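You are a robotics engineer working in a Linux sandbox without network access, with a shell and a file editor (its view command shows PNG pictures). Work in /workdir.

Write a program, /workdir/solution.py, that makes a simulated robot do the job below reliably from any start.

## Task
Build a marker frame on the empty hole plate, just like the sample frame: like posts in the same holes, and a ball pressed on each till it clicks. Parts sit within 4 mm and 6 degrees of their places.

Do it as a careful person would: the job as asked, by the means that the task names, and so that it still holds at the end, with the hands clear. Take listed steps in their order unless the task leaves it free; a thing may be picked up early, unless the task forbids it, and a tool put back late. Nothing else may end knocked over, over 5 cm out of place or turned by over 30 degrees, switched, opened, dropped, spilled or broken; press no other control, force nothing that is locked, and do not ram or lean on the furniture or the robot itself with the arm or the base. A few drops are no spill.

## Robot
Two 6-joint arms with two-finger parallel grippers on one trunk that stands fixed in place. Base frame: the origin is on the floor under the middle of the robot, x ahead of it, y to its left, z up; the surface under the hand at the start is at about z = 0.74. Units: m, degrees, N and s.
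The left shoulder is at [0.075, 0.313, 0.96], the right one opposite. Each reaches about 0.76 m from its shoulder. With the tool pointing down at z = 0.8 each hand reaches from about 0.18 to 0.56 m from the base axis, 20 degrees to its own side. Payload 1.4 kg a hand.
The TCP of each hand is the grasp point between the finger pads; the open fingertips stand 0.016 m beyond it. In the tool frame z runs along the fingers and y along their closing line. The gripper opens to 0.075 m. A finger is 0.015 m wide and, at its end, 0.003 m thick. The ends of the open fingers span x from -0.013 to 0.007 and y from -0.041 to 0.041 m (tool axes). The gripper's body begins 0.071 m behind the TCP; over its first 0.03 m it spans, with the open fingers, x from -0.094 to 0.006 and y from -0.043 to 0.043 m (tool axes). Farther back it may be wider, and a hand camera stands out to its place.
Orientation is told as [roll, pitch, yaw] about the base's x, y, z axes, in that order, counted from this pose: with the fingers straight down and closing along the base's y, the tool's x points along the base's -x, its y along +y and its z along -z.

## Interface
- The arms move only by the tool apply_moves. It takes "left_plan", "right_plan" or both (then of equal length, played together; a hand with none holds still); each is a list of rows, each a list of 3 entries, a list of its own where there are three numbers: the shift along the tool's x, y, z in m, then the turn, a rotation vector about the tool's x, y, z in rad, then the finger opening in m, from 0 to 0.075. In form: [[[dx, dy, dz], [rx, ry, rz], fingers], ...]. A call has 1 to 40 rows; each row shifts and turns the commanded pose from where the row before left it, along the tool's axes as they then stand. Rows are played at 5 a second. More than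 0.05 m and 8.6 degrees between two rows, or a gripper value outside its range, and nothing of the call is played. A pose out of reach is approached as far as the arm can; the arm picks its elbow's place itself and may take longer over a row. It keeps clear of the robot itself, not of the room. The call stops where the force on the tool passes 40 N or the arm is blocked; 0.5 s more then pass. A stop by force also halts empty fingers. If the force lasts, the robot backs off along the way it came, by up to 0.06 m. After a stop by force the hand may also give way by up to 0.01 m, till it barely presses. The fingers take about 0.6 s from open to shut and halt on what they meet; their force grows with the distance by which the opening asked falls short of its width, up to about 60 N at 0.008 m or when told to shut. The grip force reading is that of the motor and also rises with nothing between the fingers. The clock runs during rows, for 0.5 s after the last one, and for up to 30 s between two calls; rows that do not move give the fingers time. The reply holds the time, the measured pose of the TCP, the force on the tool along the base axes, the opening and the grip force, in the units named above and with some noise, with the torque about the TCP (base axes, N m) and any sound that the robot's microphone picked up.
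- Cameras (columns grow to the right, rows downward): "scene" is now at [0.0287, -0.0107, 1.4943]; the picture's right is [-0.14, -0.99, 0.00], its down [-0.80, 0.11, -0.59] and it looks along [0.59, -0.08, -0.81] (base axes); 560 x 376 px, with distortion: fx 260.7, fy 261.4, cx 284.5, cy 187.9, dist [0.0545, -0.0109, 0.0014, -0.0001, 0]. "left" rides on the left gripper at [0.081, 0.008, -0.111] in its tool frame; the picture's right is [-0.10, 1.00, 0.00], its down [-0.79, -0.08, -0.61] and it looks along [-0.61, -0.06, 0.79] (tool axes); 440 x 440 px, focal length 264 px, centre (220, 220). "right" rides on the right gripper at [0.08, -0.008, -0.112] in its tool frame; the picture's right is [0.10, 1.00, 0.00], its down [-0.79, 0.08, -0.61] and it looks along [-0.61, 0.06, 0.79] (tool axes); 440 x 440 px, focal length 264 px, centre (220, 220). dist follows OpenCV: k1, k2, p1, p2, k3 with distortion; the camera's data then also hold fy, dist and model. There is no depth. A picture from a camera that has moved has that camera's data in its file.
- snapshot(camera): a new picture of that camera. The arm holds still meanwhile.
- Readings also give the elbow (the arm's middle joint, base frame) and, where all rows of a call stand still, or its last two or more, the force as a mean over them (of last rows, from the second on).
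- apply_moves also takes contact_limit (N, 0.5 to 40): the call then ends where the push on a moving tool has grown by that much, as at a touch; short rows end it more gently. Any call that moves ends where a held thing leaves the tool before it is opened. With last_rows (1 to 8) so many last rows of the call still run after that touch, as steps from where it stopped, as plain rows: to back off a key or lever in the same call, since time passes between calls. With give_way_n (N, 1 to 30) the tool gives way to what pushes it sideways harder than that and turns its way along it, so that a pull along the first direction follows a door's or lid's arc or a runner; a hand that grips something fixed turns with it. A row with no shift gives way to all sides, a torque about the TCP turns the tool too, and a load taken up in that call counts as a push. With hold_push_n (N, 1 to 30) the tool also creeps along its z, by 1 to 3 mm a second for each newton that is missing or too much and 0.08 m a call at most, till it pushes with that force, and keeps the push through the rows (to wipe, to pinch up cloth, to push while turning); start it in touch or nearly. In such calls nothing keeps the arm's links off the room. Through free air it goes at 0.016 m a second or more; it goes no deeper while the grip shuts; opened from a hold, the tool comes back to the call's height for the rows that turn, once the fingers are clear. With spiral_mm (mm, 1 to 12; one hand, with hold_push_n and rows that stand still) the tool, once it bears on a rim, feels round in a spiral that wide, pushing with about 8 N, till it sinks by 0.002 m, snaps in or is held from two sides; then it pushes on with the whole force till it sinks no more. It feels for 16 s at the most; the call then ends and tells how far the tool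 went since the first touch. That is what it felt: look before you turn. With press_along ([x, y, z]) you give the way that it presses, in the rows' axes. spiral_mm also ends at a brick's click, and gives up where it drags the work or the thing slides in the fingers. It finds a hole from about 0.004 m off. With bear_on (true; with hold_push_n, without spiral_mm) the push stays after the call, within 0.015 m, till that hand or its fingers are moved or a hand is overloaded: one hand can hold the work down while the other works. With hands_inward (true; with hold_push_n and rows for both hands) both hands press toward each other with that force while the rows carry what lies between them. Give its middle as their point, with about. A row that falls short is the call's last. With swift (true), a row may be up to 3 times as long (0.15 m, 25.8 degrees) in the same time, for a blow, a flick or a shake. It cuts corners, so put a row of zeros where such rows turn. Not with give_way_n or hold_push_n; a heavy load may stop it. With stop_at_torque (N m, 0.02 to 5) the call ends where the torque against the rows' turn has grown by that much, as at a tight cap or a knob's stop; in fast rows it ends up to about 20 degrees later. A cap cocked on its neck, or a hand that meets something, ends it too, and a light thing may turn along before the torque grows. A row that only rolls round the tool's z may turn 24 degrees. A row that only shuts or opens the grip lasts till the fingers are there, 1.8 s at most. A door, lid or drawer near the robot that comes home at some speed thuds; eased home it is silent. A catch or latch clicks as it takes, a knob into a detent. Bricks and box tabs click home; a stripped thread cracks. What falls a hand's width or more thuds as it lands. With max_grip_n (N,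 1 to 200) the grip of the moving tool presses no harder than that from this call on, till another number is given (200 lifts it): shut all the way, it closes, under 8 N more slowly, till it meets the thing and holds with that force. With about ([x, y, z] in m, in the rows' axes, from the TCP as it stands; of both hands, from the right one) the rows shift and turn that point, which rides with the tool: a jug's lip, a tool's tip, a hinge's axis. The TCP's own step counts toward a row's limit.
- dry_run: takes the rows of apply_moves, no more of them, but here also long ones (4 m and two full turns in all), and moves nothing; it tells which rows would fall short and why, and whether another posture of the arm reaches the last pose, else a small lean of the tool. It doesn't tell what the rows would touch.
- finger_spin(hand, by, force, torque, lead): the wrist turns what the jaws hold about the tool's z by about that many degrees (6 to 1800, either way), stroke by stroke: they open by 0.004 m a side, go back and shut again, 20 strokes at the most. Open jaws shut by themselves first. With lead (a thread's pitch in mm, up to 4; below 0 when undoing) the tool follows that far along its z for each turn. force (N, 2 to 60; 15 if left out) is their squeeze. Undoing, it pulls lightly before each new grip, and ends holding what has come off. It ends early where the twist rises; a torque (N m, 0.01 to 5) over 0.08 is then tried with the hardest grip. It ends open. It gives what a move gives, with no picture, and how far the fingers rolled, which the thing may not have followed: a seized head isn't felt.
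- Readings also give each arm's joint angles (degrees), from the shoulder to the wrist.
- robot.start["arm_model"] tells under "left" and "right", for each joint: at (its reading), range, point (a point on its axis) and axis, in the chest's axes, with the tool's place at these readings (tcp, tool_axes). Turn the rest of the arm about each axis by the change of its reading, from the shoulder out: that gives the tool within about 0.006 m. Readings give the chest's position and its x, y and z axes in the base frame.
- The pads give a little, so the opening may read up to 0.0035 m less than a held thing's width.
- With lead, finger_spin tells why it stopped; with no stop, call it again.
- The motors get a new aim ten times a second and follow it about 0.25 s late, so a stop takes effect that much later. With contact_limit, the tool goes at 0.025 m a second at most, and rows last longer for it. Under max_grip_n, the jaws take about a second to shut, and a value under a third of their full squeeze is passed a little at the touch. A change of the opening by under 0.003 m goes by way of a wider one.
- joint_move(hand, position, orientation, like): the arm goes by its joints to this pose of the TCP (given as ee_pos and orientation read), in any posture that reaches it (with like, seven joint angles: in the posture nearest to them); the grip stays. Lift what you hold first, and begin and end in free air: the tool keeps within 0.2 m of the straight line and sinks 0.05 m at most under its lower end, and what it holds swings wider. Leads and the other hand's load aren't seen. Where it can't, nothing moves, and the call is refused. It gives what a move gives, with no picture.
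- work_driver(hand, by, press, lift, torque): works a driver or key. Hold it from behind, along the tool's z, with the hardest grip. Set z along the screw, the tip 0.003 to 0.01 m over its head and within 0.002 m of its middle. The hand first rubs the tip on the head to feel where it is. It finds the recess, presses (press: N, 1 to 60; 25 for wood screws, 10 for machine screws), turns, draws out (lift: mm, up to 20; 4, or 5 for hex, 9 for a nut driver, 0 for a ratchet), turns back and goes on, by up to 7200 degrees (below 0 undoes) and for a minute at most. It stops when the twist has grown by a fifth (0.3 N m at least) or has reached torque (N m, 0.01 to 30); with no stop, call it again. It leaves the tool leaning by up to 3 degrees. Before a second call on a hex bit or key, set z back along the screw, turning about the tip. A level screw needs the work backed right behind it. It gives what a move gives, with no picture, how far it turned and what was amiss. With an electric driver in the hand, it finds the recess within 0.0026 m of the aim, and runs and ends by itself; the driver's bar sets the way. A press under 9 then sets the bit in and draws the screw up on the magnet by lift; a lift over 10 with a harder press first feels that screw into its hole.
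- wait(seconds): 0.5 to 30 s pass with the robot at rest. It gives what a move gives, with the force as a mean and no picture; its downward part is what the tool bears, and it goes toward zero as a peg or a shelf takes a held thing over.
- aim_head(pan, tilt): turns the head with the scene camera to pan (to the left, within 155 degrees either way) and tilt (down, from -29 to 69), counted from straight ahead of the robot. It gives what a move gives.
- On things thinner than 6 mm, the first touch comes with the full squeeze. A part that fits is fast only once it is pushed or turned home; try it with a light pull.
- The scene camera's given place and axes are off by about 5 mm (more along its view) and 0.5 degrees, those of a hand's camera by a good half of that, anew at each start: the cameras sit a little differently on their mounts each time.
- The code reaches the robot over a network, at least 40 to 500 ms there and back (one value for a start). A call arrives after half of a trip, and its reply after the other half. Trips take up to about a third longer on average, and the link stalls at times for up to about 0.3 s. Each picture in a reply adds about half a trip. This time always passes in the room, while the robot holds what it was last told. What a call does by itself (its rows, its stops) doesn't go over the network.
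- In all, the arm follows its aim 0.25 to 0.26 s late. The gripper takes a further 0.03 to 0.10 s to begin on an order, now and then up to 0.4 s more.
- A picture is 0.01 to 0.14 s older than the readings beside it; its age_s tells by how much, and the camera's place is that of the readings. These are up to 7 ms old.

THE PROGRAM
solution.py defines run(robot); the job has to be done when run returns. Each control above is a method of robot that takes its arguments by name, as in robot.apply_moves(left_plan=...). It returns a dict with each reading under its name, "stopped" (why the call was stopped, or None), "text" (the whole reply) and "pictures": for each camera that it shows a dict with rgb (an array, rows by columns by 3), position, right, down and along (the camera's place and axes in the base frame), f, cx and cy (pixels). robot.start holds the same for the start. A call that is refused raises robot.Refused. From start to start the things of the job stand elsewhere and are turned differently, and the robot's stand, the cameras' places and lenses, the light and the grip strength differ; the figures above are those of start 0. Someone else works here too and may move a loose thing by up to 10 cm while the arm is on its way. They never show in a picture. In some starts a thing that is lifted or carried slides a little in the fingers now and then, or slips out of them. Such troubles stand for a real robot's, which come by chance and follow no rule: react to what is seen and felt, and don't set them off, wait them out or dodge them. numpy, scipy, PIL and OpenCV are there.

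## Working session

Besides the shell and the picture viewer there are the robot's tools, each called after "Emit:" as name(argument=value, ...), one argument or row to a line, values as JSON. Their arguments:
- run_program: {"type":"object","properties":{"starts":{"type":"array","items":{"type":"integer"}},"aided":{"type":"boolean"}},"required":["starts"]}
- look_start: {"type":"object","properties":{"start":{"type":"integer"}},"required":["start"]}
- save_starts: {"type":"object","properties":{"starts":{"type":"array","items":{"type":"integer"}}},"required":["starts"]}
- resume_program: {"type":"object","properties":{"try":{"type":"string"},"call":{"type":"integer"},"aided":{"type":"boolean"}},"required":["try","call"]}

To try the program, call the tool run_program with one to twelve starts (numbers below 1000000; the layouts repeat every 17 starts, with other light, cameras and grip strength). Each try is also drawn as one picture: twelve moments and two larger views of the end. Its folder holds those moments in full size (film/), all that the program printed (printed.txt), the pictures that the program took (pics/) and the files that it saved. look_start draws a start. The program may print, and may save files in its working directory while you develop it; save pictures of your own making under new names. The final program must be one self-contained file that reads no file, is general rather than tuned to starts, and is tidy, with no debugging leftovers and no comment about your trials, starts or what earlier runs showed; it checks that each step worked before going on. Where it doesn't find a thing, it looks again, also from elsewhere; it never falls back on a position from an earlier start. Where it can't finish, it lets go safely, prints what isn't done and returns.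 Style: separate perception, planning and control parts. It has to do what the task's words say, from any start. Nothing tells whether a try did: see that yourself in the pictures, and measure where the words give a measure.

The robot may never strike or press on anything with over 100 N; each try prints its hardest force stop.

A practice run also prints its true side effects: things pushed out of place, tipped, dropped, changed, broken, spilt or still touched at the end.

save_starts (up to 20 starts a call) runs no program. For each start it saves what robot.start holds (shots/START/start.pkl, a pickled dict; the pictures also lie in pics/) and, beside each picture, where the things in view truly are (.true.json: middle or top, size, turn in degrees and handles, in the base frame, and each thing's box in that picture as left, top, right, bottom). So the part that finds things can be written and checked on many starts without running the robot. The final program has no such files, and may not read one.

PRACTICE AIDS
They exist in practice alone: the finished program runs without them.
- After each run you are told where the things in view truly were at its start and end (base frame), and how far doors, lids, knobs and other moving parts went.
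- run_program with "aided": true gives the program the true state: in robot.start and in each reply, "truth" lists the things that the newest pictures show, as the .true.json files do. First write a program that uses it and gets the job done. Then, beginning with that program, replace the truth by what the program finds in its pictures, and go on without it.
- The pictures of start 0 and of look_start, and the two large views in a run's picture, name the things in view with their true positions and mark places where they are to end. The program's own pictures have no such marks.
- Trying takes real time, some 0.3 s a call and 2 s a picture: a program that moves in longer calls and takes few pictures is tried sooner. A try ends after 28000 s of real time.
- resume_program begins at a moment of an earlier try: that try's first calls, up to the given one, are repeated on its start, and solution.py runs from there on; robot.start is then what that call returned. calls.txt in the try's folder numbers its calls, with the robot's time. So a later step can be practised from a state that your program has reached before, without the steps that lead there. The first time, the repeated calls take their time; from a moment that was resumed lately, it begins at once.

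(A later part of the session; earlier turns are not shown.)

Emit:
run_program(
  starts=[0],
  aided=true,
)

```text
start 0: the program ran to its end; ended at 21 s after 18 calls; force stops 0; side effects: none; picture: runs/003_start0/film.png
truly, at the start (base frame, m): hole plate middle [0.501, 0.048, 0.75], turned -36.0 degrees; short post middle [0.348, 0.238, 0.765], turned -143.0 degrees; short post middle [0.47, 0.349, 0.765], turned -22.0 degrees; medium post middle [0.473, 0.251, 0.779], turned -87.0 degrees; medium post middle [0.521, 0.295, 0.779], turned -87.0 degrees; long post middle [0.525, 0.211, 0.788], turned -87.0 degrees; long post middle [0.523, 0.253, 0.788], turned -87.0 degrees; marker ball middle [0.408, -0.104, 0.756], turned 20.0 degrees; marker ball middle [0.518, -0.107, 0.756], turned -175.0 degrees; marker ball middle [0.636, -0.2, 0.756], turned 129.0 degrees; marker ball middle [0.409, -0.27, 0.756], turned -151.0 degrees; marker ball middle [0.532, -0.297, 0.756], turned -126.0 degrees; marker ball middle [0.431, -0.174, 0.756], turned -30.0 degrees; post holder middle [0.498, 0.252, 0.75], turned -87.0 degrees; ball holder middle [0.525, -0.19, 0.748], turned -90.0 degrees
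truly, at the end (base frame, m): hole plate middle [0.501, 0.048, 0.75], turned -36.0 degrees; short post middle [0.348, 0.238, 0.765], turned -143.0 degrees; short post middle [0.47, 0.349, 0.765], turned -22.0 degrees; medium post middle [0.473, 0.251, 0.779], turned -87.0 degrees; medium post middle [0.521, 0.295, 0.779], turned -87.0 degrees; long post middle [0.525, 0.211, 0.788], turned -87.0 degrees; long post middle [0.523, 0.253, 0.788], turned -87.0 degrees; marker ball middle [0.408, -0.104, 0.756], turned 20.0 degrees; marker ball middle [0.518, -0.107, 0.756], turned -175.0 degrees; marker ball middle [0.636, -0.2, 0.756], turned 129.0 degrees; marker ball middle [0.409, -0.27, 0.756], turned -151.0 degrees; marker ball middle [0.532, -0.297, 0.756], turned -126.0 degrees; marker ball middle [0.431, -0.174, 0.756], turned -30.0 degrees; ball holder middle [0.525, -0.19, 0.748], turned -90.0 degrees; post holder middle [0.498, 0.252, 0.75], turned -87.0 degrees
, [0.0, 0.0, 1.0]]
head pan, tilt: [-8.2, 53.8]
>> snapshot 0.86 s pics ['right'] t None stopped None
>> joint_move 0.83 s pics [] t 18.4 stopped None
t: 18.4
left_ee_pos: [0.3069, 0.4043, 0.951]
left_orientation: [1.0, -1.4, 1.0]
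left_force: [0.5, -0.1, 0.6]
left_ft_torque: [0.02, 0.0, 0.04]
left_opening: 0.0748
left_grip_force: 0.0
left_joint angles: [-19.6, 7.0, 0.0, 103.6, 67.8, 90.5, -18.6]
left_elbow: [0.1089, 0.318, 1.2223]
right_ee_pos: [0.37, -0.1871, 0.785]
right_orientation: [-1.6, -28.8, 2.0]
right_force: [0.8, 0.0, -0.8]
right_ft_torque: [0.0, 0.08, 0.06]
right_opening: 0.0751
right_grip_force: 0.0
right_joint angles: [23.4, 17.2, 0.0, 136.8, -0.7, 101.6, 19.0]
right_elbow: [0.1479, -0.2605, 1.2133]
chest position: [-0.0001, 0.0001, 0.9598]
chest axes: [[1.0, 0.0, 0.0], [0.0, 1.0, 0.0], [0.0, 0.0, 1.0]]
head pan, tilt: [-8.2, 53.8]
>> snapshot 0.77 s pics ['right'] t None stopped None
>> wait 0.84 s pics [] t 19.5 stopped None
t: 19.5
left_ee_pos: [0.3068, 0.4042, 0.9509]
left_orientation: [1.0, -1.3, 1.0]
left_force: [0.4, 0.3, 0.1]
left_mean force: [0.47, 0.29, 0.57]
left_ft_torque: [0.03, 0.0, 0.06]
left_opening: 0.0748
left_grip_force: 0.1
left_joint angles: [-19.6, 7.0, 0.0, 103.6, 67.8, 90.5, -18.6]
left_elbow: [0.1089, 0.318, 1.2223]
right_ee_pos: [0.3843, -0.1827, 0.7923]
right_orientation: [-0.5, -32.6, 1.1]
right_force: [0.1, 0.4, -0.7]
right_mean force: [1.54, 0.28, -0.75]
right_ft_torque: [-0.01, 0.06, 0.03]
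right_opening: 0.0751
right_grip_force: 0.0
right_joint angles: [23.4, 16.8, 0.0, 136.9, -4.0, 102.3, 19.1]
right_elbow: [0.1482, -0.2612, 1.2123]
chest position: [-0.0001, 0.0001, 0.9598]
chest axes: [[1.0, 0.0, 0.0], [0.0, 1.0, 0.0], [0.0, 0.0, 1.0]]
head pan, tilt: [-8.2, 53.8]
>> aim_head 0.99 s pics [] t 20.7 stopped None
t: 20.7
left_ee_pos: [0.3067, 0.4041, 0.9508]
left_orientation: [1.0, -1.3, 1.0]
left_force: [1.2, 0.0, 0.9]
left_ft_torque: [0.02, -0.01, 0.02]
left_opening: 0.0748
left_grip_force: 0.1
left_joint angles: [-19.6, 7.0, 0.0, 103.6, 67.8, 90.5, -18.6]
left_elbow: [0.1089, 0.318, 1.2223]
right_ee_pos: [0.3843, -0.1827, 0.7923]
right_orientation: [-0.5, -32.6, 1.1]
right_force: [1.6, 0.0, -0.6]
right_ft_torque: [-0.02, 0.04, 0.06]
right_opening: 0.0751
right_grip_force: 0.0
right_joint angles: [23.4, 16.8, 0.0, 136.9, -4.0, 102.3, 19.2]
right_elbow: [0.1482, -0.2612, 1.2123]
chest position: [-0.0001, 0.0001, 0.9598]
chest axes: [[1.0, 0.0, 0.0], [0.0, 1.0, 0.0], [0.0, 0.0, 1.0]]
head pan, tilt: [-20.0, 55.0]
```

```bash
cd /workdir; ls -R runs/003_start0; cat runs/003_start0/calls.txt | cut -c1-200; grep -v -E '^(left|right)_|^chest|^head|^t:' runs/003_start0/printed.txt | cut -c1-700
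```

```text
runs/003_start0:
calls.txt
film
film.png
log.pkl
pics
printed.txt
solution.py

runs/003_start0/film:
00_0s.png
01_0s.png
02_6s.png
03_6s.png
04_12s.png
05_12s.png
06_15s.png
07_15s.png
08_21s.png
09_21s.png
10_21s.png
11_21s.png

runs/003_start0/pics:
000_left.json
000_left.png
000_right.json
000_right.png
000_scene.json
000_scene.png
012_scene.json
012_scene.png
016_right.json
016_right.png
018_right.json
018_right.png
1 2.8 s apply_moves
2 4.5 s apply_moves
3 5.8 s apply_moves
4 7.4 s apply_moves
5 8.5 s apply_moves
6 10.7 s apply_moves
7 11.8 s apply_moves
8 13.0 s apply_moves
9 14.7 s apply_moves
10 14.8 s snapshot
11 14.8 s dry_run
12 16.0 s joint_move
13 17.3 s joint_move
14 17.4 s snapshot
15 18.4 s joint_move
16 18.4 s snapshot
17 19.5 s wait
18 20.7 s aim_head
/workdir/runs/003_start0 True ['Refused', 'start']
>> apply_moves 2.14 s pics [] t 2.8 stopped None
  err [-8.7 -0.7  2.8] [-0.4  0.7 -1.2] [-2.8, -0.4, -1.6] [7.2, 30.3, 0.0, 83.9, 66.5, 89.5, 6.0] 0.0749
left joints allow a turn about the tool's z of: [130.0, -110.0]
dict_keys(['stopped', 'text', 't', 'left_ee_pos', 'left_orientation', 'left_force', 'left_ft_torque', 'left_opening', 'left_grip_force', 'left_joint angles', 'left_elbow', 'right_ee_pos', 'right_orientation', 'right_force', 'right_ft_torque', 'right_opening', 'right_grip_force', 'right_joint angles', 'right_elbow', "left joints allow a turn about the tool's z of", 'chest position', 'chest axes', 'head pan, tilt', 'truth', 'pictures'])
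>> apply_moves 1.39 s pics [] t 4.5 stopped None
  err [ -3.1  -2.6 -11.3] [-0.6  2.5 -0.2] [2.9, -0.1, -0.1] [7.2, 28.2, 0.0, 96.8, 37.5, 91.5, 6.8] 0.0749
>> apply_moves 0.91 s pics [] t 5.8 stopped None
  err [ -3.2  -2.6 -11.3] [-0.6  2.5 -0.2] [3.8, -0.9, -0.8] [7.2, 28.2, 0.0, 96.8, 37.5, 91.5, 6.8] 0.0749
>> apply_moves 1.88 s pics [] t 7.4 stopped None
  err [-1.9  1.2 -5.3] [ 0.   1.7 -0.6] [1.4, 0.2, 1.1] [11.4, 13.4, 0.0, 120.9, 37.6, 91.5, 10.7] 0.0749
>> apply_moves 0.81 s pics [] t 8.5 stopped None
  err [-15.7   2.9  -9. ] [ 0.2  5.3 -0.8] [1.3, 0.5, -0.2] [14.5, 1.3, 0.0, 146.6, 8.0, 95.9, 12.4] 0.0749
>> apply_moves 1.58 s pics [] t 10.7 stopped None
  err [10.6  0.5  9.5] [ 0.8 -3.8  1.6] [-3.2, 1.2, -0.9] [27.8, 34.3, 0.0, 78.8, 43.1, 90.5, -0.5] 0.0749
>> apply_moves 0.96 s pics [] t 11.8 stopped None
  err [-2.2  6.1 14. ] [0.7 0.4 1. ] [-0.2, 0.1, 0.1] [27.9, 38.9, 0.0, 85.9, 35.6, 90.3, -1.1] 0.013
>> apply_moves 1.46 s pics [] t 13.0 stopped None
  err [  3.    3.9 -16.7] [0.7 0.6 1. ] [0.4, 0.3, -0.7] [27.8, 37.2, 0.0, 77.0, 46.4, 90.3, -1.1] 0.0001
>> apply_moves 1.23 s pics [] t 14.7 stopped None
  err [-12.8   5.8   2.4] [0.8 2.1 0.1] [-3.4, 0.9, -0.4] [17.2, 44.0, 0.0, 69.2, 23.8, 89.0, -2.0] 0.0748
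>> snapshot 1.06 s pics ['scene'] t None stopped None
taken
dict_keys(['stopped', 'text', 'taken', 'truth', 'pictures'])
>> dry_run 0.24 s pics [] t None stopped None
{'stopped': None, 'text': 'left hand would fall short: row 1 (row 1: the arm is stretched; short by 0.196 m and 0.0 degrees; no clear posture reaches the last pose from here)', 'left hand would fall short': 'row 1 (row 1: the arm is stretched; short by 0.196 m and 0.0 degrees; no clear posture reaches the last pose from here)', 'truth': [{'name': 'hole plate', 'centre': [0.501, 0.048, 0.75], 'size': [0.204, 0.154, 0.02], 'yaw': -36.0, 'tilt': 0, 'foot_top_z': [0.74, 0.76]}, {'name': 'short post', 'centre': [0.348, 0.238, 0.765], 'size': [0.013, 0.013, 0.05], 'yaw': -143.0, 'tilt': 0, 'foot_top_z': [0.74, 0.79]}, {'name': 'short post', 'centre': [0.47, 0.349, 0.765], 'size': [0.013, 0.013, 0.
>> joint_move 1.05 s pics [] t 16.0 stopped None
>> joint_move 1.02 s pics [] t 17.3 stopped None
>> snapshot 0.86 s pics ['right'] t None stopped None
>> joint_move 0.83 s pics [] t 18.4 stopped None
>> snapshot 0.77 s pics ['right'] t None stopped None
>> wait 0.84 s pics [] t 19.5 stopped None
>> aim_head 0.99 s pics [] t 20.7 stopped None
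```

View /workdir/runs/003_start0/film.png

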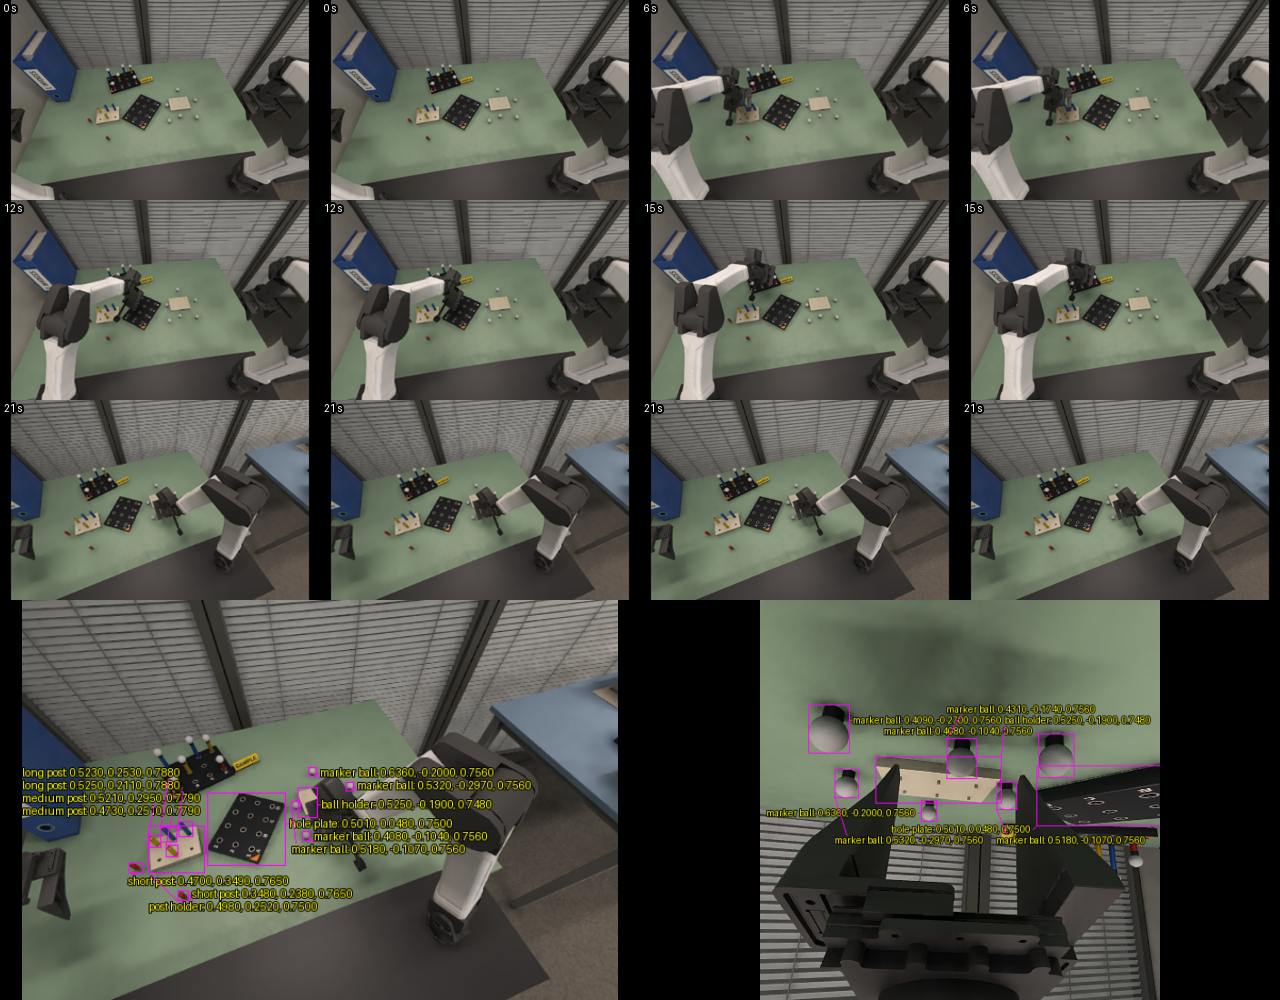

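```bash
cd /workdir; cat > dev/fitfk.py <<'E'
import pickle,numpy as np
from scipy.spatial.transform import Rotation as Rot
from scipy.optimize import least_squares
R0=np.diag([-1.,1,-1])
def ori2R(o): return Rot.from_euler('xyz',o,degrees=True).as_matrix()@R0
def rot(a,t): return Rot.from_euler(a,t,degrees=True).as_matrix()
def fk(q,s,P):
    a1,L1,L2,o2,d5,d6,x6,y6,z0=P
    q1,q2,q4,q5,q6,q7=q
    R=rot('z',-s*q1);p=np.array([0.06,s*0.3,0.96+z0])+R@[a1,0,0]
    R=R@rot('y',q2);p=p+R@[0,0,L1]
    R=R@rot('y',q4);p=p+R@[-o2,0,L2]
    R=R@rot('y',q5);p=p+R@[0,0,d5]
    R=R@rot('x',-s*(q6-90))@rot('z',-s*q7)
    return p+R@[x6,y6,d6],R
D=[]
for i in range(17):
    st=pickle.load(open(f'shots/{i}/start.pkl','rb'))
    for h,s in (('left',1),('right',-1)):
        D.append((np.delete(st['arm_model'][h]['at'],2),s,np.array(st[h+'_ee_pos']),ori2R(st[h+'_orientation'])))
for n,k,r in pickle.load(open('runs/003_start0/log.pkl','rb')):
    if 'left_ee_pos' in r:
        for h,s in (('left',1),('right',-1)):
            D.append((np.delete(r[h+'_joint angles'],2),s,np.array(r[h+'_ee_pos']),ori2R(r[h+'_orientation'])))
def res(P):
    return np.concatenate([fk(q,s,P)[0]-p for q,s,p,R in D])*1000
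r=least_squares(res,[0.02,0.264,0.245,0.06,0.0706,0.17,0.044,0,0]);print(r.x,np.abs(r.fun).max(),r.fun.std())
print(np.abs([np.degrees(Rot.from_matrix(fk(q,s,r.x)[1].T@R).as_rotvec()) for q,s,p,R in D]).max(0))
for i in range(6):
    st=pickle.load(open(f'shots/{i}/start.pkl','rb'))
    for h in ('left','right'):
        R=ori2R(st[h+'_orientation']);P=st['pictures'][h]
        print(h,np.round(R.T@(P['position']-st[h+'_ee_pos']),4),np.round(R.T@P['right'],3),np.round(R.T@P['down'],3),np.round(R.T@P['along'],3), st['arm_model'][h]['point'][0])
E
python3 dev/fitfk.py
```

```text
[ 2.00575087e-02  2.64216201e-01  2.44765194e-01  6.01637646e-02
  7.42247217e-02  1.65664091e-01  4.39193216e-02 -5.27564162e-06
 -8.16384048e-04] 0.5449744503671083 0.1759112172018402
[0.07569567 0.12432493 0.12456269]
left [ 0.0814  0.0075 -0.1104] [-0.097  0.995  0.003] [-0.787 -0.075 -0.613] [-0.61  -0.062  0.79 ] [0.06, 0.3, -0.0409]
right [ 0.0788 -0.0087 -0.1124] [0.098 0.995 0.002] [-0.787  0.078 -0.613] [-0.61   0.059  0.79 ] [0.06, -0.3, -0.0409]
left [ 0.0809  0.0088 -0.1111] [-0.098  0.995  0.002] [-0.787 -0.077 -0.612] [-0.609 -0.061  0.791] [0.06, 0.3, -0.0409]
right [ 0.081  -0.0091 -0.1126] [0.096 0.995 0.001] [-0.787  0.076 -0.613] [-0.61   0.058  0.79 ] [0.06, -0.3, -0.0409]
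left [ 0.0806  0.0077 -0.1113] [-0.098  0.995  0.001] [-0.786 -0.077 -0.613] [-0.61 -0.06  0.79] [0.06, 0.3, -0.0409]
right [ 0.0793 -0.0082 -0.1126] [ 0.097  0.995 -0.001] [-0.787  0.076 -0.613] [-0.61  0.06  0.79] [0.06, -0.3, -0.0409]
left [ 0.08    0.0085 -0.1111] [-0.098  0.995  0.001] [-0.787 -0.077 -0.612] [-0.609 -0.061  0.791] [0.06, 0.3, -0.0409]
right [ 0.0816 -0.0077 -0.1123] [ 0.097  0.995 -0.   ] [-0.787  0.077 -0.612] [-0.609  0.059  0.791] [0.06, -0.3, -0.0409]
left [ 0.079   0.0073 -0.1112] [-0.098  0.995 -0.001] [-0.788 -0.078 -0.611] [-0.608 -0.059  0.792] [0.06, 0.3, -0.0409]
right [ 0.0801 -0.0061 -0.1127] [ 0.097  0.995 -0.001] [-0.788  0.076 -0.611] [-0.608  0.061  0.791] [0.06, -0.3, -0.0409]
left [ 0.0795  0.008  -0.1114] [-0.098  0.995 -0.   ] [-0.788 -0.078 -0.611] [-0.608 -0.06   0.792] [0.06, 0.3, -0.0409]
right [ 0.0807 -0.0068 -0.1121] [0.097 0.995 0.001] [-0.787  0.077 -0.612] [-0.609  0.058  0.791] [0.06, -0.3, -0.0409]
```

```bash
cd /workdir; cat > dev/kin.py <<'E'
import numpy as np, time, pickle
from scipy.spatial.transform import Rotation as Rot
R0=np.diag([-1.,1,-1])
SIDE={'left':1,'right':-1}
def ori2R(o): return Rot.from_euler('xyz',o,degrees=True).as_matrix()@R0
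def R2ori(R): return Rot.from_matrix(R@R0).as_euler('xyz',degrees=True)
def rot(a,t): return Rot.from_euler(a,t,degrees=True).as_matrix()
a1,L1,L2,o2,d5,d6,x6,z0=0.02,0.264,0.245,0.06,0.0742,0.1657,0.044,0.9593
def fk(q,s):
    q1,q2,q4,q5,q6,q7=q
    R=rot('z',-s*q1);p=np.array([0.06,s*0.3,z0])+R@[a1,0,0]
    R=R@rot('y',q2);p=p+R@[0,0,L1]
    R=R@rot('y',q4);p=p+R@[-o2,0,L2]
    R=R@rot('y',q5);p=p+R@[0,0,d5]
    R=R@rot('x',-s*(q6-90))@rot('z',-s*q7)
    return p+R@[x6,0,d6],R
def ik(p,R,s):
    W=p-R@[x6,0,d6]-[0.06,s*0.3,z0]
    az=np.degrees(np.arctan2(W[1],W[0]))
    pit,a,b=Rot.from_matrix(rot('z',-az)@R).as_euler('YXZ',degrees=True)
    pit%=360
    r=np.hypot(W[0],W[1])-a1-d5*np.sin(np.radians(pit));z=W[2]-d5*np.cos(np.radians(pit))
    F=np.hypot(L2,o2);d=np.hypot(r,z)
    c=(d*d-L1*L1-F*F)/(2*L1*F)
    if abs(c)>1: return None
    e=np.arccos(c)
    q2=np.degrees(np.arctan2(r,z)-np.arctan2(F*np.sin(e),L1+F*np.cos(e)));q4=np.degrees(e+np.arctan2(o2,L2))
    return np.array([-s*az,q2,q4,pit-q2-q4,90-s*a,-s*b])
class Dev:
    def __init__(S,robot):
        S.robot=robot;S.LOG=[('start',{},dict(robot.start))];S.last=robot.start
        S.cmd={h:(np.array(robot.start[h+'_ee_pos']),ori2R(robot.start[h+'_orientation'])) for h in SIDE}
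        S.op={h:0.075 for h in SIDE}
    def call(S,name,**k):
        r=getattr(S.robot,name)(**k)
        S.LOG.append((name,dict(k,cmd=dict(S.cmd)),r))
        if 'left_ee_pos' in r:S.last=r
        if r.get('stopped'):print('stopped',r['stopped'])
        return r
    def pose(S,h): return np.array(S.last[h+'_ee_pos']),ori2R(S.last[h+'_orientation'])
    def q(S,h): return ik(*S.pose(h),SIDE[h])
    def go(S,h,p,R,op=None,hold=0,step=0.03,n=1,**k):
        if op is not None:S.op[h]=op
        p=np.array(p,float);p0,Ra=S.cmd[h]
        if np.size(R)==3:R=ori2R(R)
        rv=Rot.from_matrix(Ra.T@R).as_rotvec()
        n=int(max(n,np.ceil(np.linalg.norm(p-p0)/step),np.ceil(np.degrees(np.linalg.norm(rv))/7)))
        rows=[];Rc=Ra
        for i in range(n):
            rows.append([list(Rc.T@(p-p0)/n),list(rv/n),S.op[h]]);Rc=Rc@Rot.from_rotvec(rv/n).as_matrix()
        rows+=[[[0,0,0],[0,0,0],S.op[h]]]*hold
        S.cmd[h]=(p,R)
        return S.call('apply_moves',**{h+'_plan':rows},**k)
    def goq(S,h,q,**k): return S.go(h,*fk(q,SIDE[h]),**k)
    def snap(S,c): return S.call('snapshot',camera=c)
    def save(S): pickle.dump(S.LOG,open('log.pkl','wb'))
E
cat > solution.py <<'E'
import sys; sys.path.insert(0,'/workdir/dev')
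from kin import *
np.set_printoptions(precision=2,suppress=True,linewidth=150)
def run(robot):
    D=Dev(robot)
    D.go('left',[0.40,0.25,0.90],[0,-10,0],hold=2);D.snap('left')
    D.go('left',[0.46,0.25,0.865],[0,-10,0],hold=2);D.snap('left')
    D.go('left',[0.345,0.238,0.87],[0,-10,0],hold=2)
    D.go('left',[0.335,0.238,0.81],[0,-25,0],hold=2);D.snap('left')
    D.go('left',[0.335,0.238,0.90],[0,-25,0],hold=2)
    D.go('left',[0.47,0.08,0.90],[0,-20,-30],hold=2);D.snap('left')
    D.go('left',[0.47,0.08,0.82],[0,-20,-30],hold=2);D.snap('left')
    for op in (0.04,0.024,0.013,0.0):
        D.go('left',[0.47,0.08,0.82],[0,-20,-30],op=op,hold=4);D.snap('left')
    D.go('left',[0.47,0.08,0.84],[0,-20,-30],op=0.075,hold=2)
    q0=ik(*D.cmd['left'],1)
    for j in range(6):
        amp=[2,2,2,5,5,5][j]
        for f in [0.5,0.75,1,0.75,0.5,0.25,0,-0.25,-0.5,-0.75,-1,0]:
            q=q0.copy();q[j]+=amp*f
            D.goq('left',q,hold=1)
            print(j,'%.2f'%(amp*f),D.q('left')-q0)
            if abs(f)==1 or f==0:D.snap('left')
    D.go('left',[0.47,0.08,0.90],[0,-20,-30],hold=2)
    D.go('left',[0.63,0.14,0.90],[0,-40,-20],hold=2);D.snap('left');D.snap('scene')
    D.save()
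E
python3 -c "
import sys;sys.path.insert(0,'dev')
from kin import *
for s in (1,-1):
    q=np.array([10,20,100,30,80,-40.]);print(ik(*fk(q,s),s))"
```

```text
[ 10.  20. 100.  30.  80. -40.]
[ 10.  20. 100.  30.  80. -40.]
```

Emit:
run_program(
  starts=[0],
)

```text
start 0: the program ran to its end; ended at 96 s after 121 calls; force stops 0; side effects: none; picture: runs/004_start0/film.png
truly, at the start (base frame, m): hole plate middle [0.501, 0.048, 0.75], turned -36.0 degrees; short post middle [0.348, 0.238, 0.765], turned -143.0 degrees; short post middle [0.47, 0.349, 0.765], turned -22.0 degrees; medium post middle [0.473, 0.251, 0.779], turned -87.0 degrees; medium post middle [0.521, 0.295, 0.779], turned -87.0 degrees; long post middle [0.525, 0.211, 0.788], turned -87.0 degrees; long post middle [0.523, 0.253, 0.788], turned -87.0 degrees; marker ball middle [0.408, -0.104, 0.756], turned 20.0 degrees; marker ball middle [0.518, -0.107, 0.756], turned -175.0 degrees; marker ball middle [0.636, -0.2, 0.756], turned 129.0 degrees; marker ball middle [0.409, -0.27, 0.756], turned -151.0 degrees; marker ball middle [0.532, -0.297, 0.756], turned -126.0 degrees; marker ball middle [0.431, -0.174, 0.756], turned -30.0 degrees; post holder middle [0.498, 0.252, 0.75], turned -87.0 degrees; ball holder middle [0.525, -0.19, 0.748], turned -90.0 degrees
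truly, at the end (base frame, m): hole plate middle [0.501, 0.048, 0.75], turned -36.0 degrees; short post middle [0.348, 0.238, 0.765], turned -143.0 degrees; short post middle [0.47, 0.349, 0.765], turned -22.0 degrees; medium post middle [0.473, 0.251, 0.779], turned -87.0 degrees; medium post middle [0.521, 0.295, 0.779], turned -87.0 degrees; long post middle [0.525, 0.211, 0.788], turned -87.0 degrees; long post middle [0.523, 0.253, 0.788], turned -87.0 degrees; marker ball middle [0.408, -0.104, 0.756], turned 20.0 degrees; marker ball middle [0.518, -0.107, 0.756], turned -175.0 degrees; marker ball middle [0.636, -0.2, 0.756], turned 129.0 degrees; marker ball middle [0.409, -0.27, 0.756], turned -151.0 degrees; marker ball middle [0.532, -0.297, 0.756], turned -126.0 degrees; marker ball middle [0.431, -0.174, 0.756], turned -30.0 degrees; sample frame middle [0.783, 0.123, 0.797], turned -74.0 degrees; post holder middle [0.498, 0.252, 0.75], turned -87.0 degrees; ball holder middle [0.525, -0.19, 0.748], turned -90.0 degrees
.34]
1 0.50 [-0.43  0.73  0.18 -0.53  0.54  0.34]
1 0.00 [-0.43  0.65  0.25 -0.61  0.54  0.35]
1 -0.50 [-0.43  0.65  0.19 -0.56  0.53  0.34]
1 -1.00 [-0.42  0.56  0.24 -0.61  0.54  0.36]
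1 -1.50 [-0.4   0.55  0.19 -0.55  0.54  0.37]
1 -2.00 [-0.39  0.49  0.12 -0.52  0.51  0.29]
1 0.00 [-0.36  0.61  0.14 -0.56  0.52  0.31]
2 1.00 [-0.35  0.58  0.23 -0.62  0.52  0.33]
2 1.50 [-0.33  0.58  0.25 -0.65  0.53  0.34]
2 2.00 [-0.31  0.56  1.26 -0.63  0.56  0.36]
2 1.50 [-0.36  0.55  1.27 -0.63  0.45  0.31]
2 1.00 [-0.31  0.57  1.21 -0.59  0.56  0.35]
2 0.50 [-0.31  0.58  1.14 -0.54  0.56  0.36]
2 0.00 [-0.3   0.53  1.   -0.65  0.56  0.36]
2 -0.50 [-0.34  0.6   0.05 -0.56  0.52  0.33]
2 -1.00 [-0.29  0.53 -0.09 -0.65  0.6   0.3 ]
2 -1.50 [-0.29  0.48 -0.55 -0.65  0.49  0.3 ]
2 -2.00 [-0.34  0.52 -1.12 -0.61  0.46  0.26]
2 0.00 [-0.32  0.51 -1.1  -0.62  0.46  0.27]
3 2.50 [-0.28  0.6  -1.19  1.48  0.53  0.3 ]
3 3.75 [-0.26  0.61 -1.07  2.25  0.56  0.3 ]
3 5.00 [-0.28  0.55 -0.76  3.6   0.5   0.27]
3 3.75 [-0.29  0.6  -0.86  3.75  0.52  0.36]
3 2.50 [-0.27  0.52 -0.68  3.56  0.5   0.29]
3 1.25 [-0.22  0.54 -0.78  2.53  0.59  0.34]
3 0.00 [-0.22  0.51 -0.7   1.38  0.56  0.35]
3 -1.25 [-0.26  0.61 -0.82  0.5   0.52  0.32]
3 -2.50 [-0.25  0.54 -0.78 -1.27  0.48  0.34]
3 -3.75 [-0.21  0.47 -0.63 -2.36  0.57  0.39]
3 -5.00 [-0.27  0.51 -0.71 -3.11  0.53  0.34]
3 0.00 [-0.28  0.53 -0.77 -1.47  0.47  0.32]
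4 2.50 [-0.26  0.5  -0.67 -1.06  1.39  0.33]
4 3.75 [-0.27  0.52 -0.72 -0.86  2.79  0.31]
4 5.00 [-0.3   0.58 -0.78 -0.79  3.78  0.29]
4 3.75 [-0.19  0.57 -0.76 -0.8   3.88  0.3 ]
4 2.50 [-0.29  0.48 -0.63 -0.84  3.48  0.3 ]
4 1.25 [-0.21  0.56 -0.73 -0.79  2.41  0.38]
4 0.00 [-0.19  0.47 -0.59 -0.91  1.08  0.31]
4 -1.25 [-0.21  0.49 -0.61 -0.88 -0.12  0.29]
4 -2.50 [-0.22  0.53 -0.62 -0.87 -1.53  0.27]
4 -3.75 [-0.23  0.51 -0.66 -0.79 -2.7   0.35]
4 -5.00 [-0.21  0.53 -0.66 -0.77 -3.92  0.28]
4 0.00 [-0.25  0.45 -0.48 -0.94 -1.24  0.24]
5 2.50 [-0.22  0.5  -0.58 -0.82 -0.97  1.48]
5 3.75 [-0.2   0.47 -0.62 -0.79 -0.89  2.72]
5 5.00 [-0.24  0.5  -0.62 -0.77 -0.94  3.9 ]
5 3.75 [-0.3   0.49 -0.6  -0.77 -0.97  3.84]
5 2.50 [-0.23  0.54 -0.65 -0.76 -0.92  3.44]
5 1.25 [-0.23  0.43 -0.3  -0.85 -0.86  2.03]
5 0.00 [-0.19  0.44 -0.25 -0.87 -0.84  0.76]
5 -1.25 [-0.21  0.47 -0.29 -0.85 -0.87 -0.38]
5 -2.50 [-0.23  0.44 -0.26 -0.84 -0.8  -1.52]
5 -3.75 [-0.26  0.45 -0.28 -0.83 -0.84 -3.23]
5 -5.00 [-0.22  0.48 -0.34 -0.71 -0.84 -4.32]
5 0.00 [-0.31  0.54 -0.41 -0.69 -0.88 -1.22]
```

```bash
cd /workdir; head -16 runs/004_start0/printed.txt; ls runs/004_start0/pics | grep png | tr '\n' ' '; cat > dev/mont.py <<'E'
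import sys,pickle,cv2,numpy as np,glob
def mont(files,out,cols=3,sc=1.0,flip=True,crop=None):
    ims=[]
    for f in files:
        im=cv2.imread(f)
        if crop:im=im[crop[1]:crop[3],crop[0]:crop[2]]
        if flip and 'scene' not in f: im=im[::-1,::-1]
        im=cv2.resize(im,None,fx=sc,fy=sc,interpolation=cv2.INTER_CUBIC)
        cv2.putText(im,f.split('/')[-1][:-4],(3,14),0,0.5,(0,255,255),1);ims.append(im)
    H=max(i.shape[0] for i in ims);W=max(i.shape[1] for i in ims)
    ims=[cv2.copyMakeBorder(i,0,H-i.shape[0],0,W-i.shape[1],0) for i in ims]
    while len(ims)%cols:ims.append(ims[0]*0)
    cv2.imwrite(out,np.vstack([np.hstack(ims[i:i+cols]) for i in range(0,len(ims),cols)]))
if __name__=='__main__':
    run=glob.glob(f'/workdir/runs/{sys.argv[1]}*')[0]
    fs=[glob.glob(f'{run}/pics/{int(n):03d}_*.png')[0] for n in sys.argv[2].split(',')]
    crop=[int(x) for x in sys.argv[5].split(',')] if len(sys.argv)>5 else None
    mont(fs,'/workdir/dev/v/m.png',int(sys.argv[3]),float(sys.argv[4]),crop=crop)
E
```

```text
0 1.00 [ 0.43 -0.05  1.08 -1.04  0.58  0.49]
0 1.50 [ 1.04 -0.01  0.98 -0.99  0.59  0.51]
0 2.00 [ 1.46 -0.07  1.07 -1.12  0.59  0.53]
0 1.50 [ 1.35 -0.12  1.09 -1.09  0.59  0.52]
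0 1.00 [ 1.1  -0.08  1.06 -1.1   0.57  0.47]
0 0.50 [ 0.92 -0.01  0.93 -1.03  0.58  0.49]
0 0.00 [ 0.25 -0.05  1.03 -1.09  0.52  0.33]
0 -0.50 [-0.11 -0.05  0.95 -1.01  0.53  0.37]
0 -1.00 [-0.81 -0.08  0.58 -0.81  0.53  0.37]
0 -1.50 [-1.04 -0.05  0.52 -0.79  0.62  0.34]
0 -2.00 [-1.49 -0.02  0.39 -0.69  0.63  0.39]
0 0.00 [-0.48  0.04  0.27 -0.63  0.54  0.4 ]
1 1.00 [-0.48  0.06  0.36 -0.73  0.5   0.3 ]
1 1.50 [-0.42  0.43  0.42 -0.76  0.53  0.35]
1 2.00 [-0.45  0.72  0.42 -0.75  0.53  0.33]
1 1.50 [-0.45  0.74  0.31 -0.66  0.53  0.33]
000_left.png 000_right.png 000_scene.png 002_left.png 004_left.png 008_left.png 012_left.png 014_left.png 016_left.png 019_left.png 021_left.png 023_left.png 029_left.png 035_left.png 040_left.png 042_left.png 047_left.png 053_left.png 058_left.png 060_left.png 065_left.png 071_left.png 076_left.png 078_left.png 083_left.png 089_left.png 094_left.png 096_left.png 101_left.png 107_left.png 112_left.png 114_left.png 119_left.png 125_left.png 130_left.png 132_left.png 136_left.png 137_scene.png 
```

```bash
cd /workdir; python3 dev/mont.py 004 2,4,8,12,14,21 3 1.4
```

```text
(no output)
```

View /workdir/dev/v/m.png

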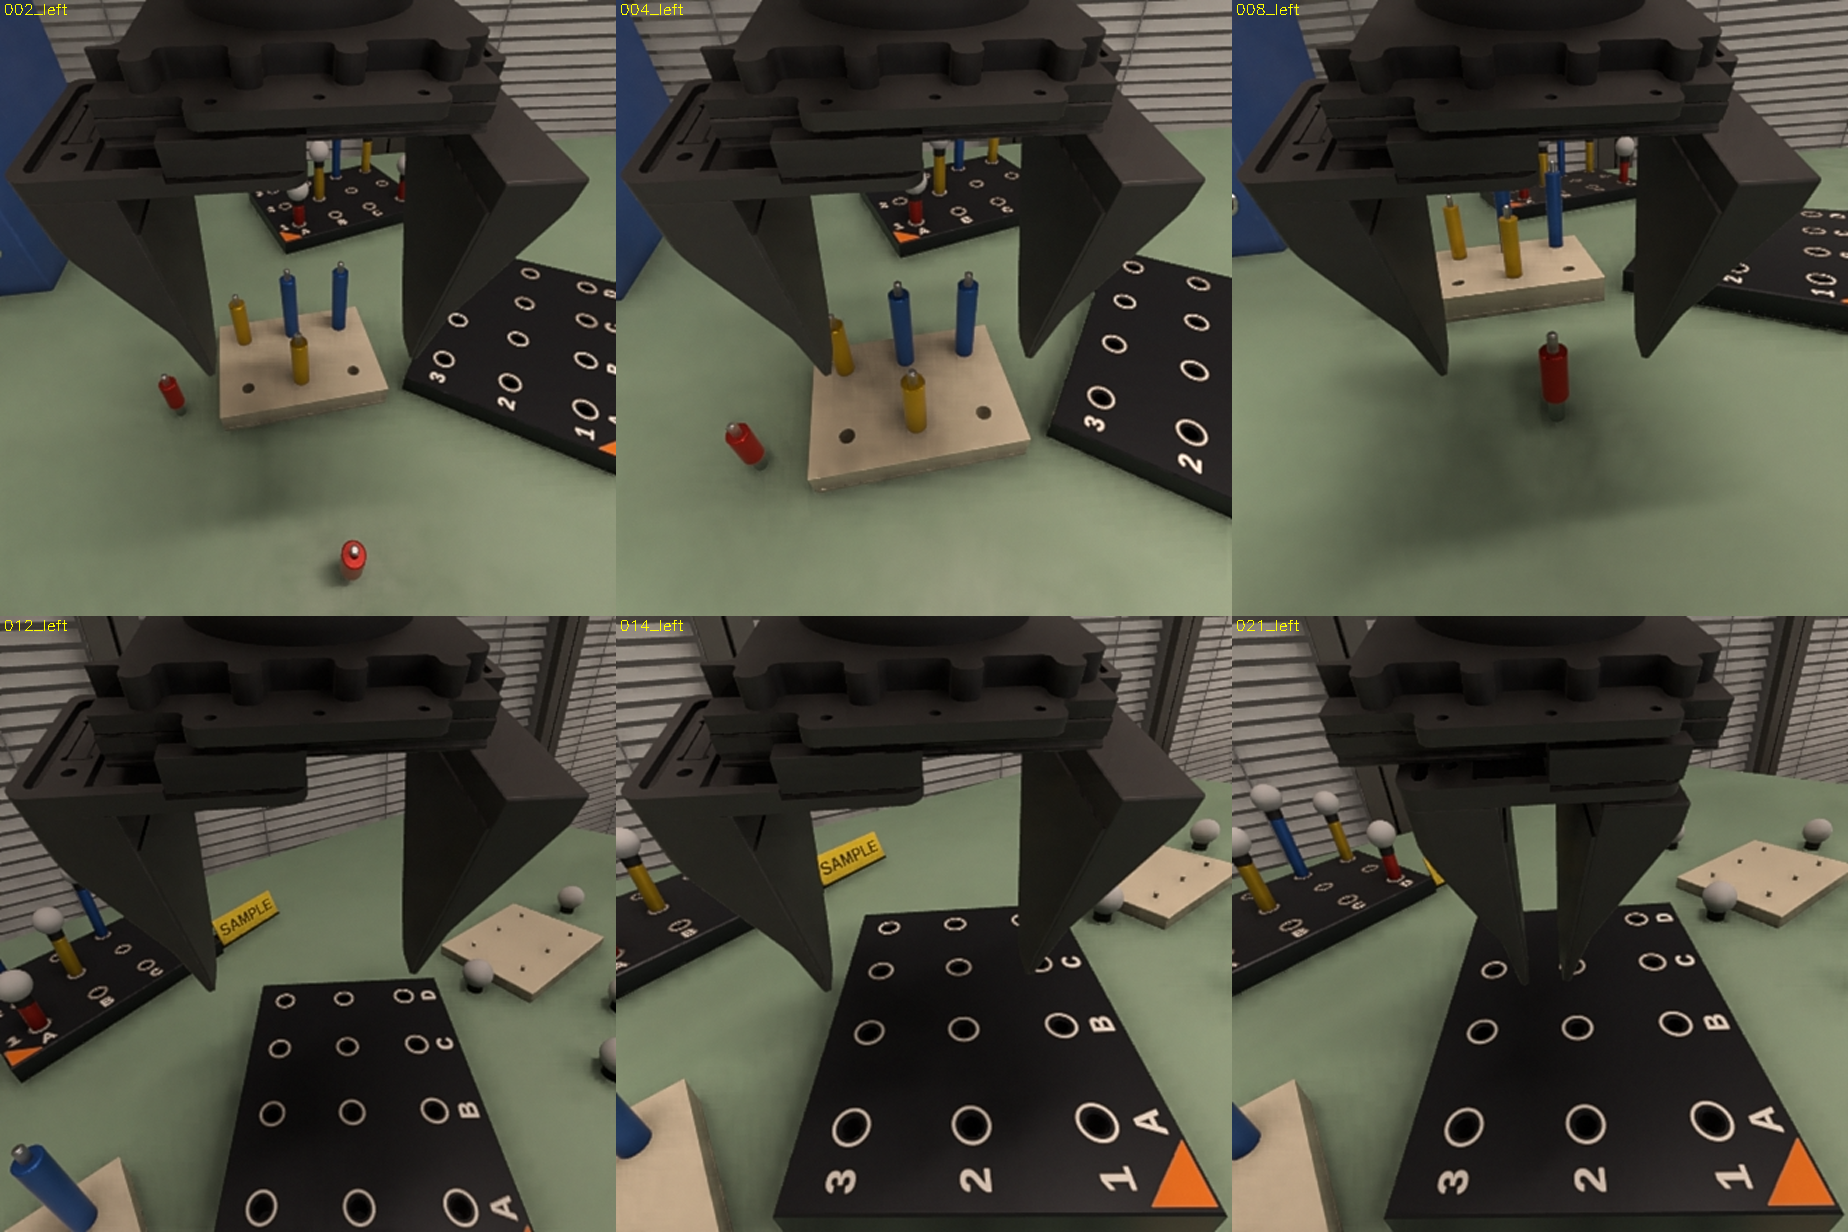

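```bash
cd /workdir; python3 - <<'E'
import cv2,numpy as np
def c(f,x0,y0,w,h,s):
    im=cv2.imread(f)[::-1,::-1][y0:y0+h,x0:x0+w]
    im=(255*(im/255.)**0.7).astype(np.uint8)
    return cv2.resize(im,None,fx=s,fy=s,interpolation=cv2.INTER_CUBIC)
a=c('runs/004_start0/pics/008_left.png',200,228,60,80,7)
b=c('runs/003_start0/pics/018_right.png',330,240,80,80,7)
d=c('runs/004_start0/pics/014_left.png',215,325,80,80,7)
cv2.imwrite('dev/v/m.png',np.hstack([a,b,d]))
E
```

```text
(no output)
```

View /workdir/dev/v/m.png

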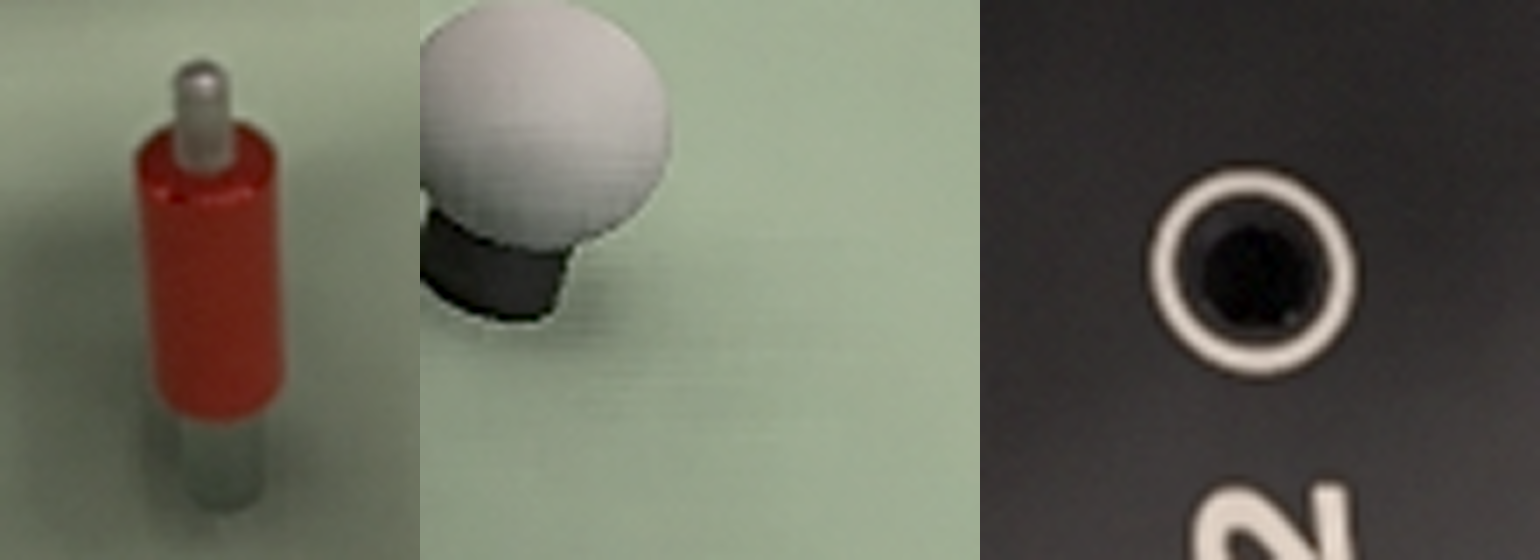

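```bash
cd /workdir; cat > dev/rings0.py <<'E'
import sys; sys.path.insert(0,'/workdir/dev')
from kin import *
import cv2
from scipy.optimize import least_squares
np.set_printoptions(precision=2,suppress=True,linewidth=170)
def rings(rgb):
    g=cv2.resize(rgb.min(2),None,fx=3,fy=3,interpolation=cv2.INTER_CUBIC)
    th=cv2.morphologyEx(g,cv2.MORPH_TOPHAT,np.ones((21,21),np.uint8))
    cs,hi=cv2.findContours((th>45).astype(np.uint8),cv2.RETR_CCOMP,cv2.CHAIN_APPROX_NONE)
    out=[]
    for c,h in zip(cs,hi[0]):
        if h[3]>=0 and len(c)>25:
            o=cs[h[3]];e=cv2.fitEllipse(c);eo=cv2.fitEllipse(o)
            if np.hypot(*(np.array(e[0])-eo[0]))<2 and max(eo[1])<2*max(e[1]):
                out.append([*(((np.array(e[0])+eo[0])/2+0.5)/3-0.5),max(e[1])/3,max(eo[1])/3])
    return np.array(out)
def Rc(P): return np.stack([P['right'],P['down'],P['along']],1)
if __name__=='__main__':
    L=pickle.load(open('runs/004_start0/log.pkl','rb'))
    ps=[r['pictures']['left'] for n,k,r in L if n=='snapshot' and 'left' in r['pictures']]
    for P in ps[3:5]:
        r=rings(P['rgb']);d=np.c_[(r[:,:2]-219.5)/P['f'],np.ones(len(r))]@Rc(P).T
        t=(0.76-P['position'][2])/d[:,2]
        X=P['position']+d*t[:,None]
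        print(np.c_[r,((X-[0.501,0.048,0.76])@rot('z',-36))[:,:2]*1000,r[:,2:]*t[:,None]/P['f']*1000])
E
python3 dev/rings0.py
```

```text
[[351.55 201.49   8.14  11.73 159.9  226.33  12.28  17.71]
 [335.21 190.11   8.93  13.08 130.96 188.63  12.56  18.41]
 [369.54 170.46  10.79  14.65  90.16 216.4   13.82  18.76]
 [151.02 168.02  10.58  15.1   82.81 -58.56  12.67  18.08]
 [193.8  166.17  10.17  14.4   80.06  -7.4   12.2   17.27]
 [235.56 164.51   9.79  14.18  77.63  42.73  11.77  17.05]
 [141.73 133.51  12.82  17.61  30.68 -58.6   13.18  18.11]
 [191.25 131.95  12.11  16.31  28.61  -7.79  12.5   16.84]
 [239.51 130.41  11.91  16.21  26.55  42.13  12.34  16.81]
 [128.98  86.12  16.51  21.74 -20.81 -58.63  14.22  18.72]
 [187.86  85.02  14.78  19.28 -22.39  -8.08  12.81  16.72]
 [244.91  83.93  15.27  19.19 -23.97  41.54  13.33  16.74]
 [252.71  16.66  21.63  27.24 -74.03  40.95  15.35  19.34]
 [182.89  16.7   21.74  27.37 -72.93  -8.39  15.28  19.23]
 [110.29  16.75  24.01  30.24 -71.78 -58.68  16.7   21.04]]
[[197.18 219.45  11.53  16.46  80.14  -5.02  12.28  17.53]
 [393.98 218.48  12.72  16.93  85.41 215.94  14.33  19.08]
 [244.37 216.72  11.    16.24  76.31  45.12  11.69  17.26]
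 [194.65 188.63  14.05  18.58  27.69  -5.45  12.6   16.65]
 [250.14 185.95  13.92  18.49  24.75  44.29  12.48  16.58]
 [121.21 146.95  18.93  24.99 -21.65 -56.53  13.76  18.17]
 [191.07 144.39  17.5   22.53 -23.92  -5.81  12.78  16.45]
 [258.46 141.97  17.65  22.31 -26.09  43.51  12.94  16.36]
 [ 95.78  77.43  27.68  34.99 -73.05 -56.46  15.55  19.66]
 [185.48  75.74  23.17  29.53 -74.61  -6.2   13.14  16.75]
 [271.24  74.14  24.19  30.68 -76.12  42.73  13.85  17.56]]
```

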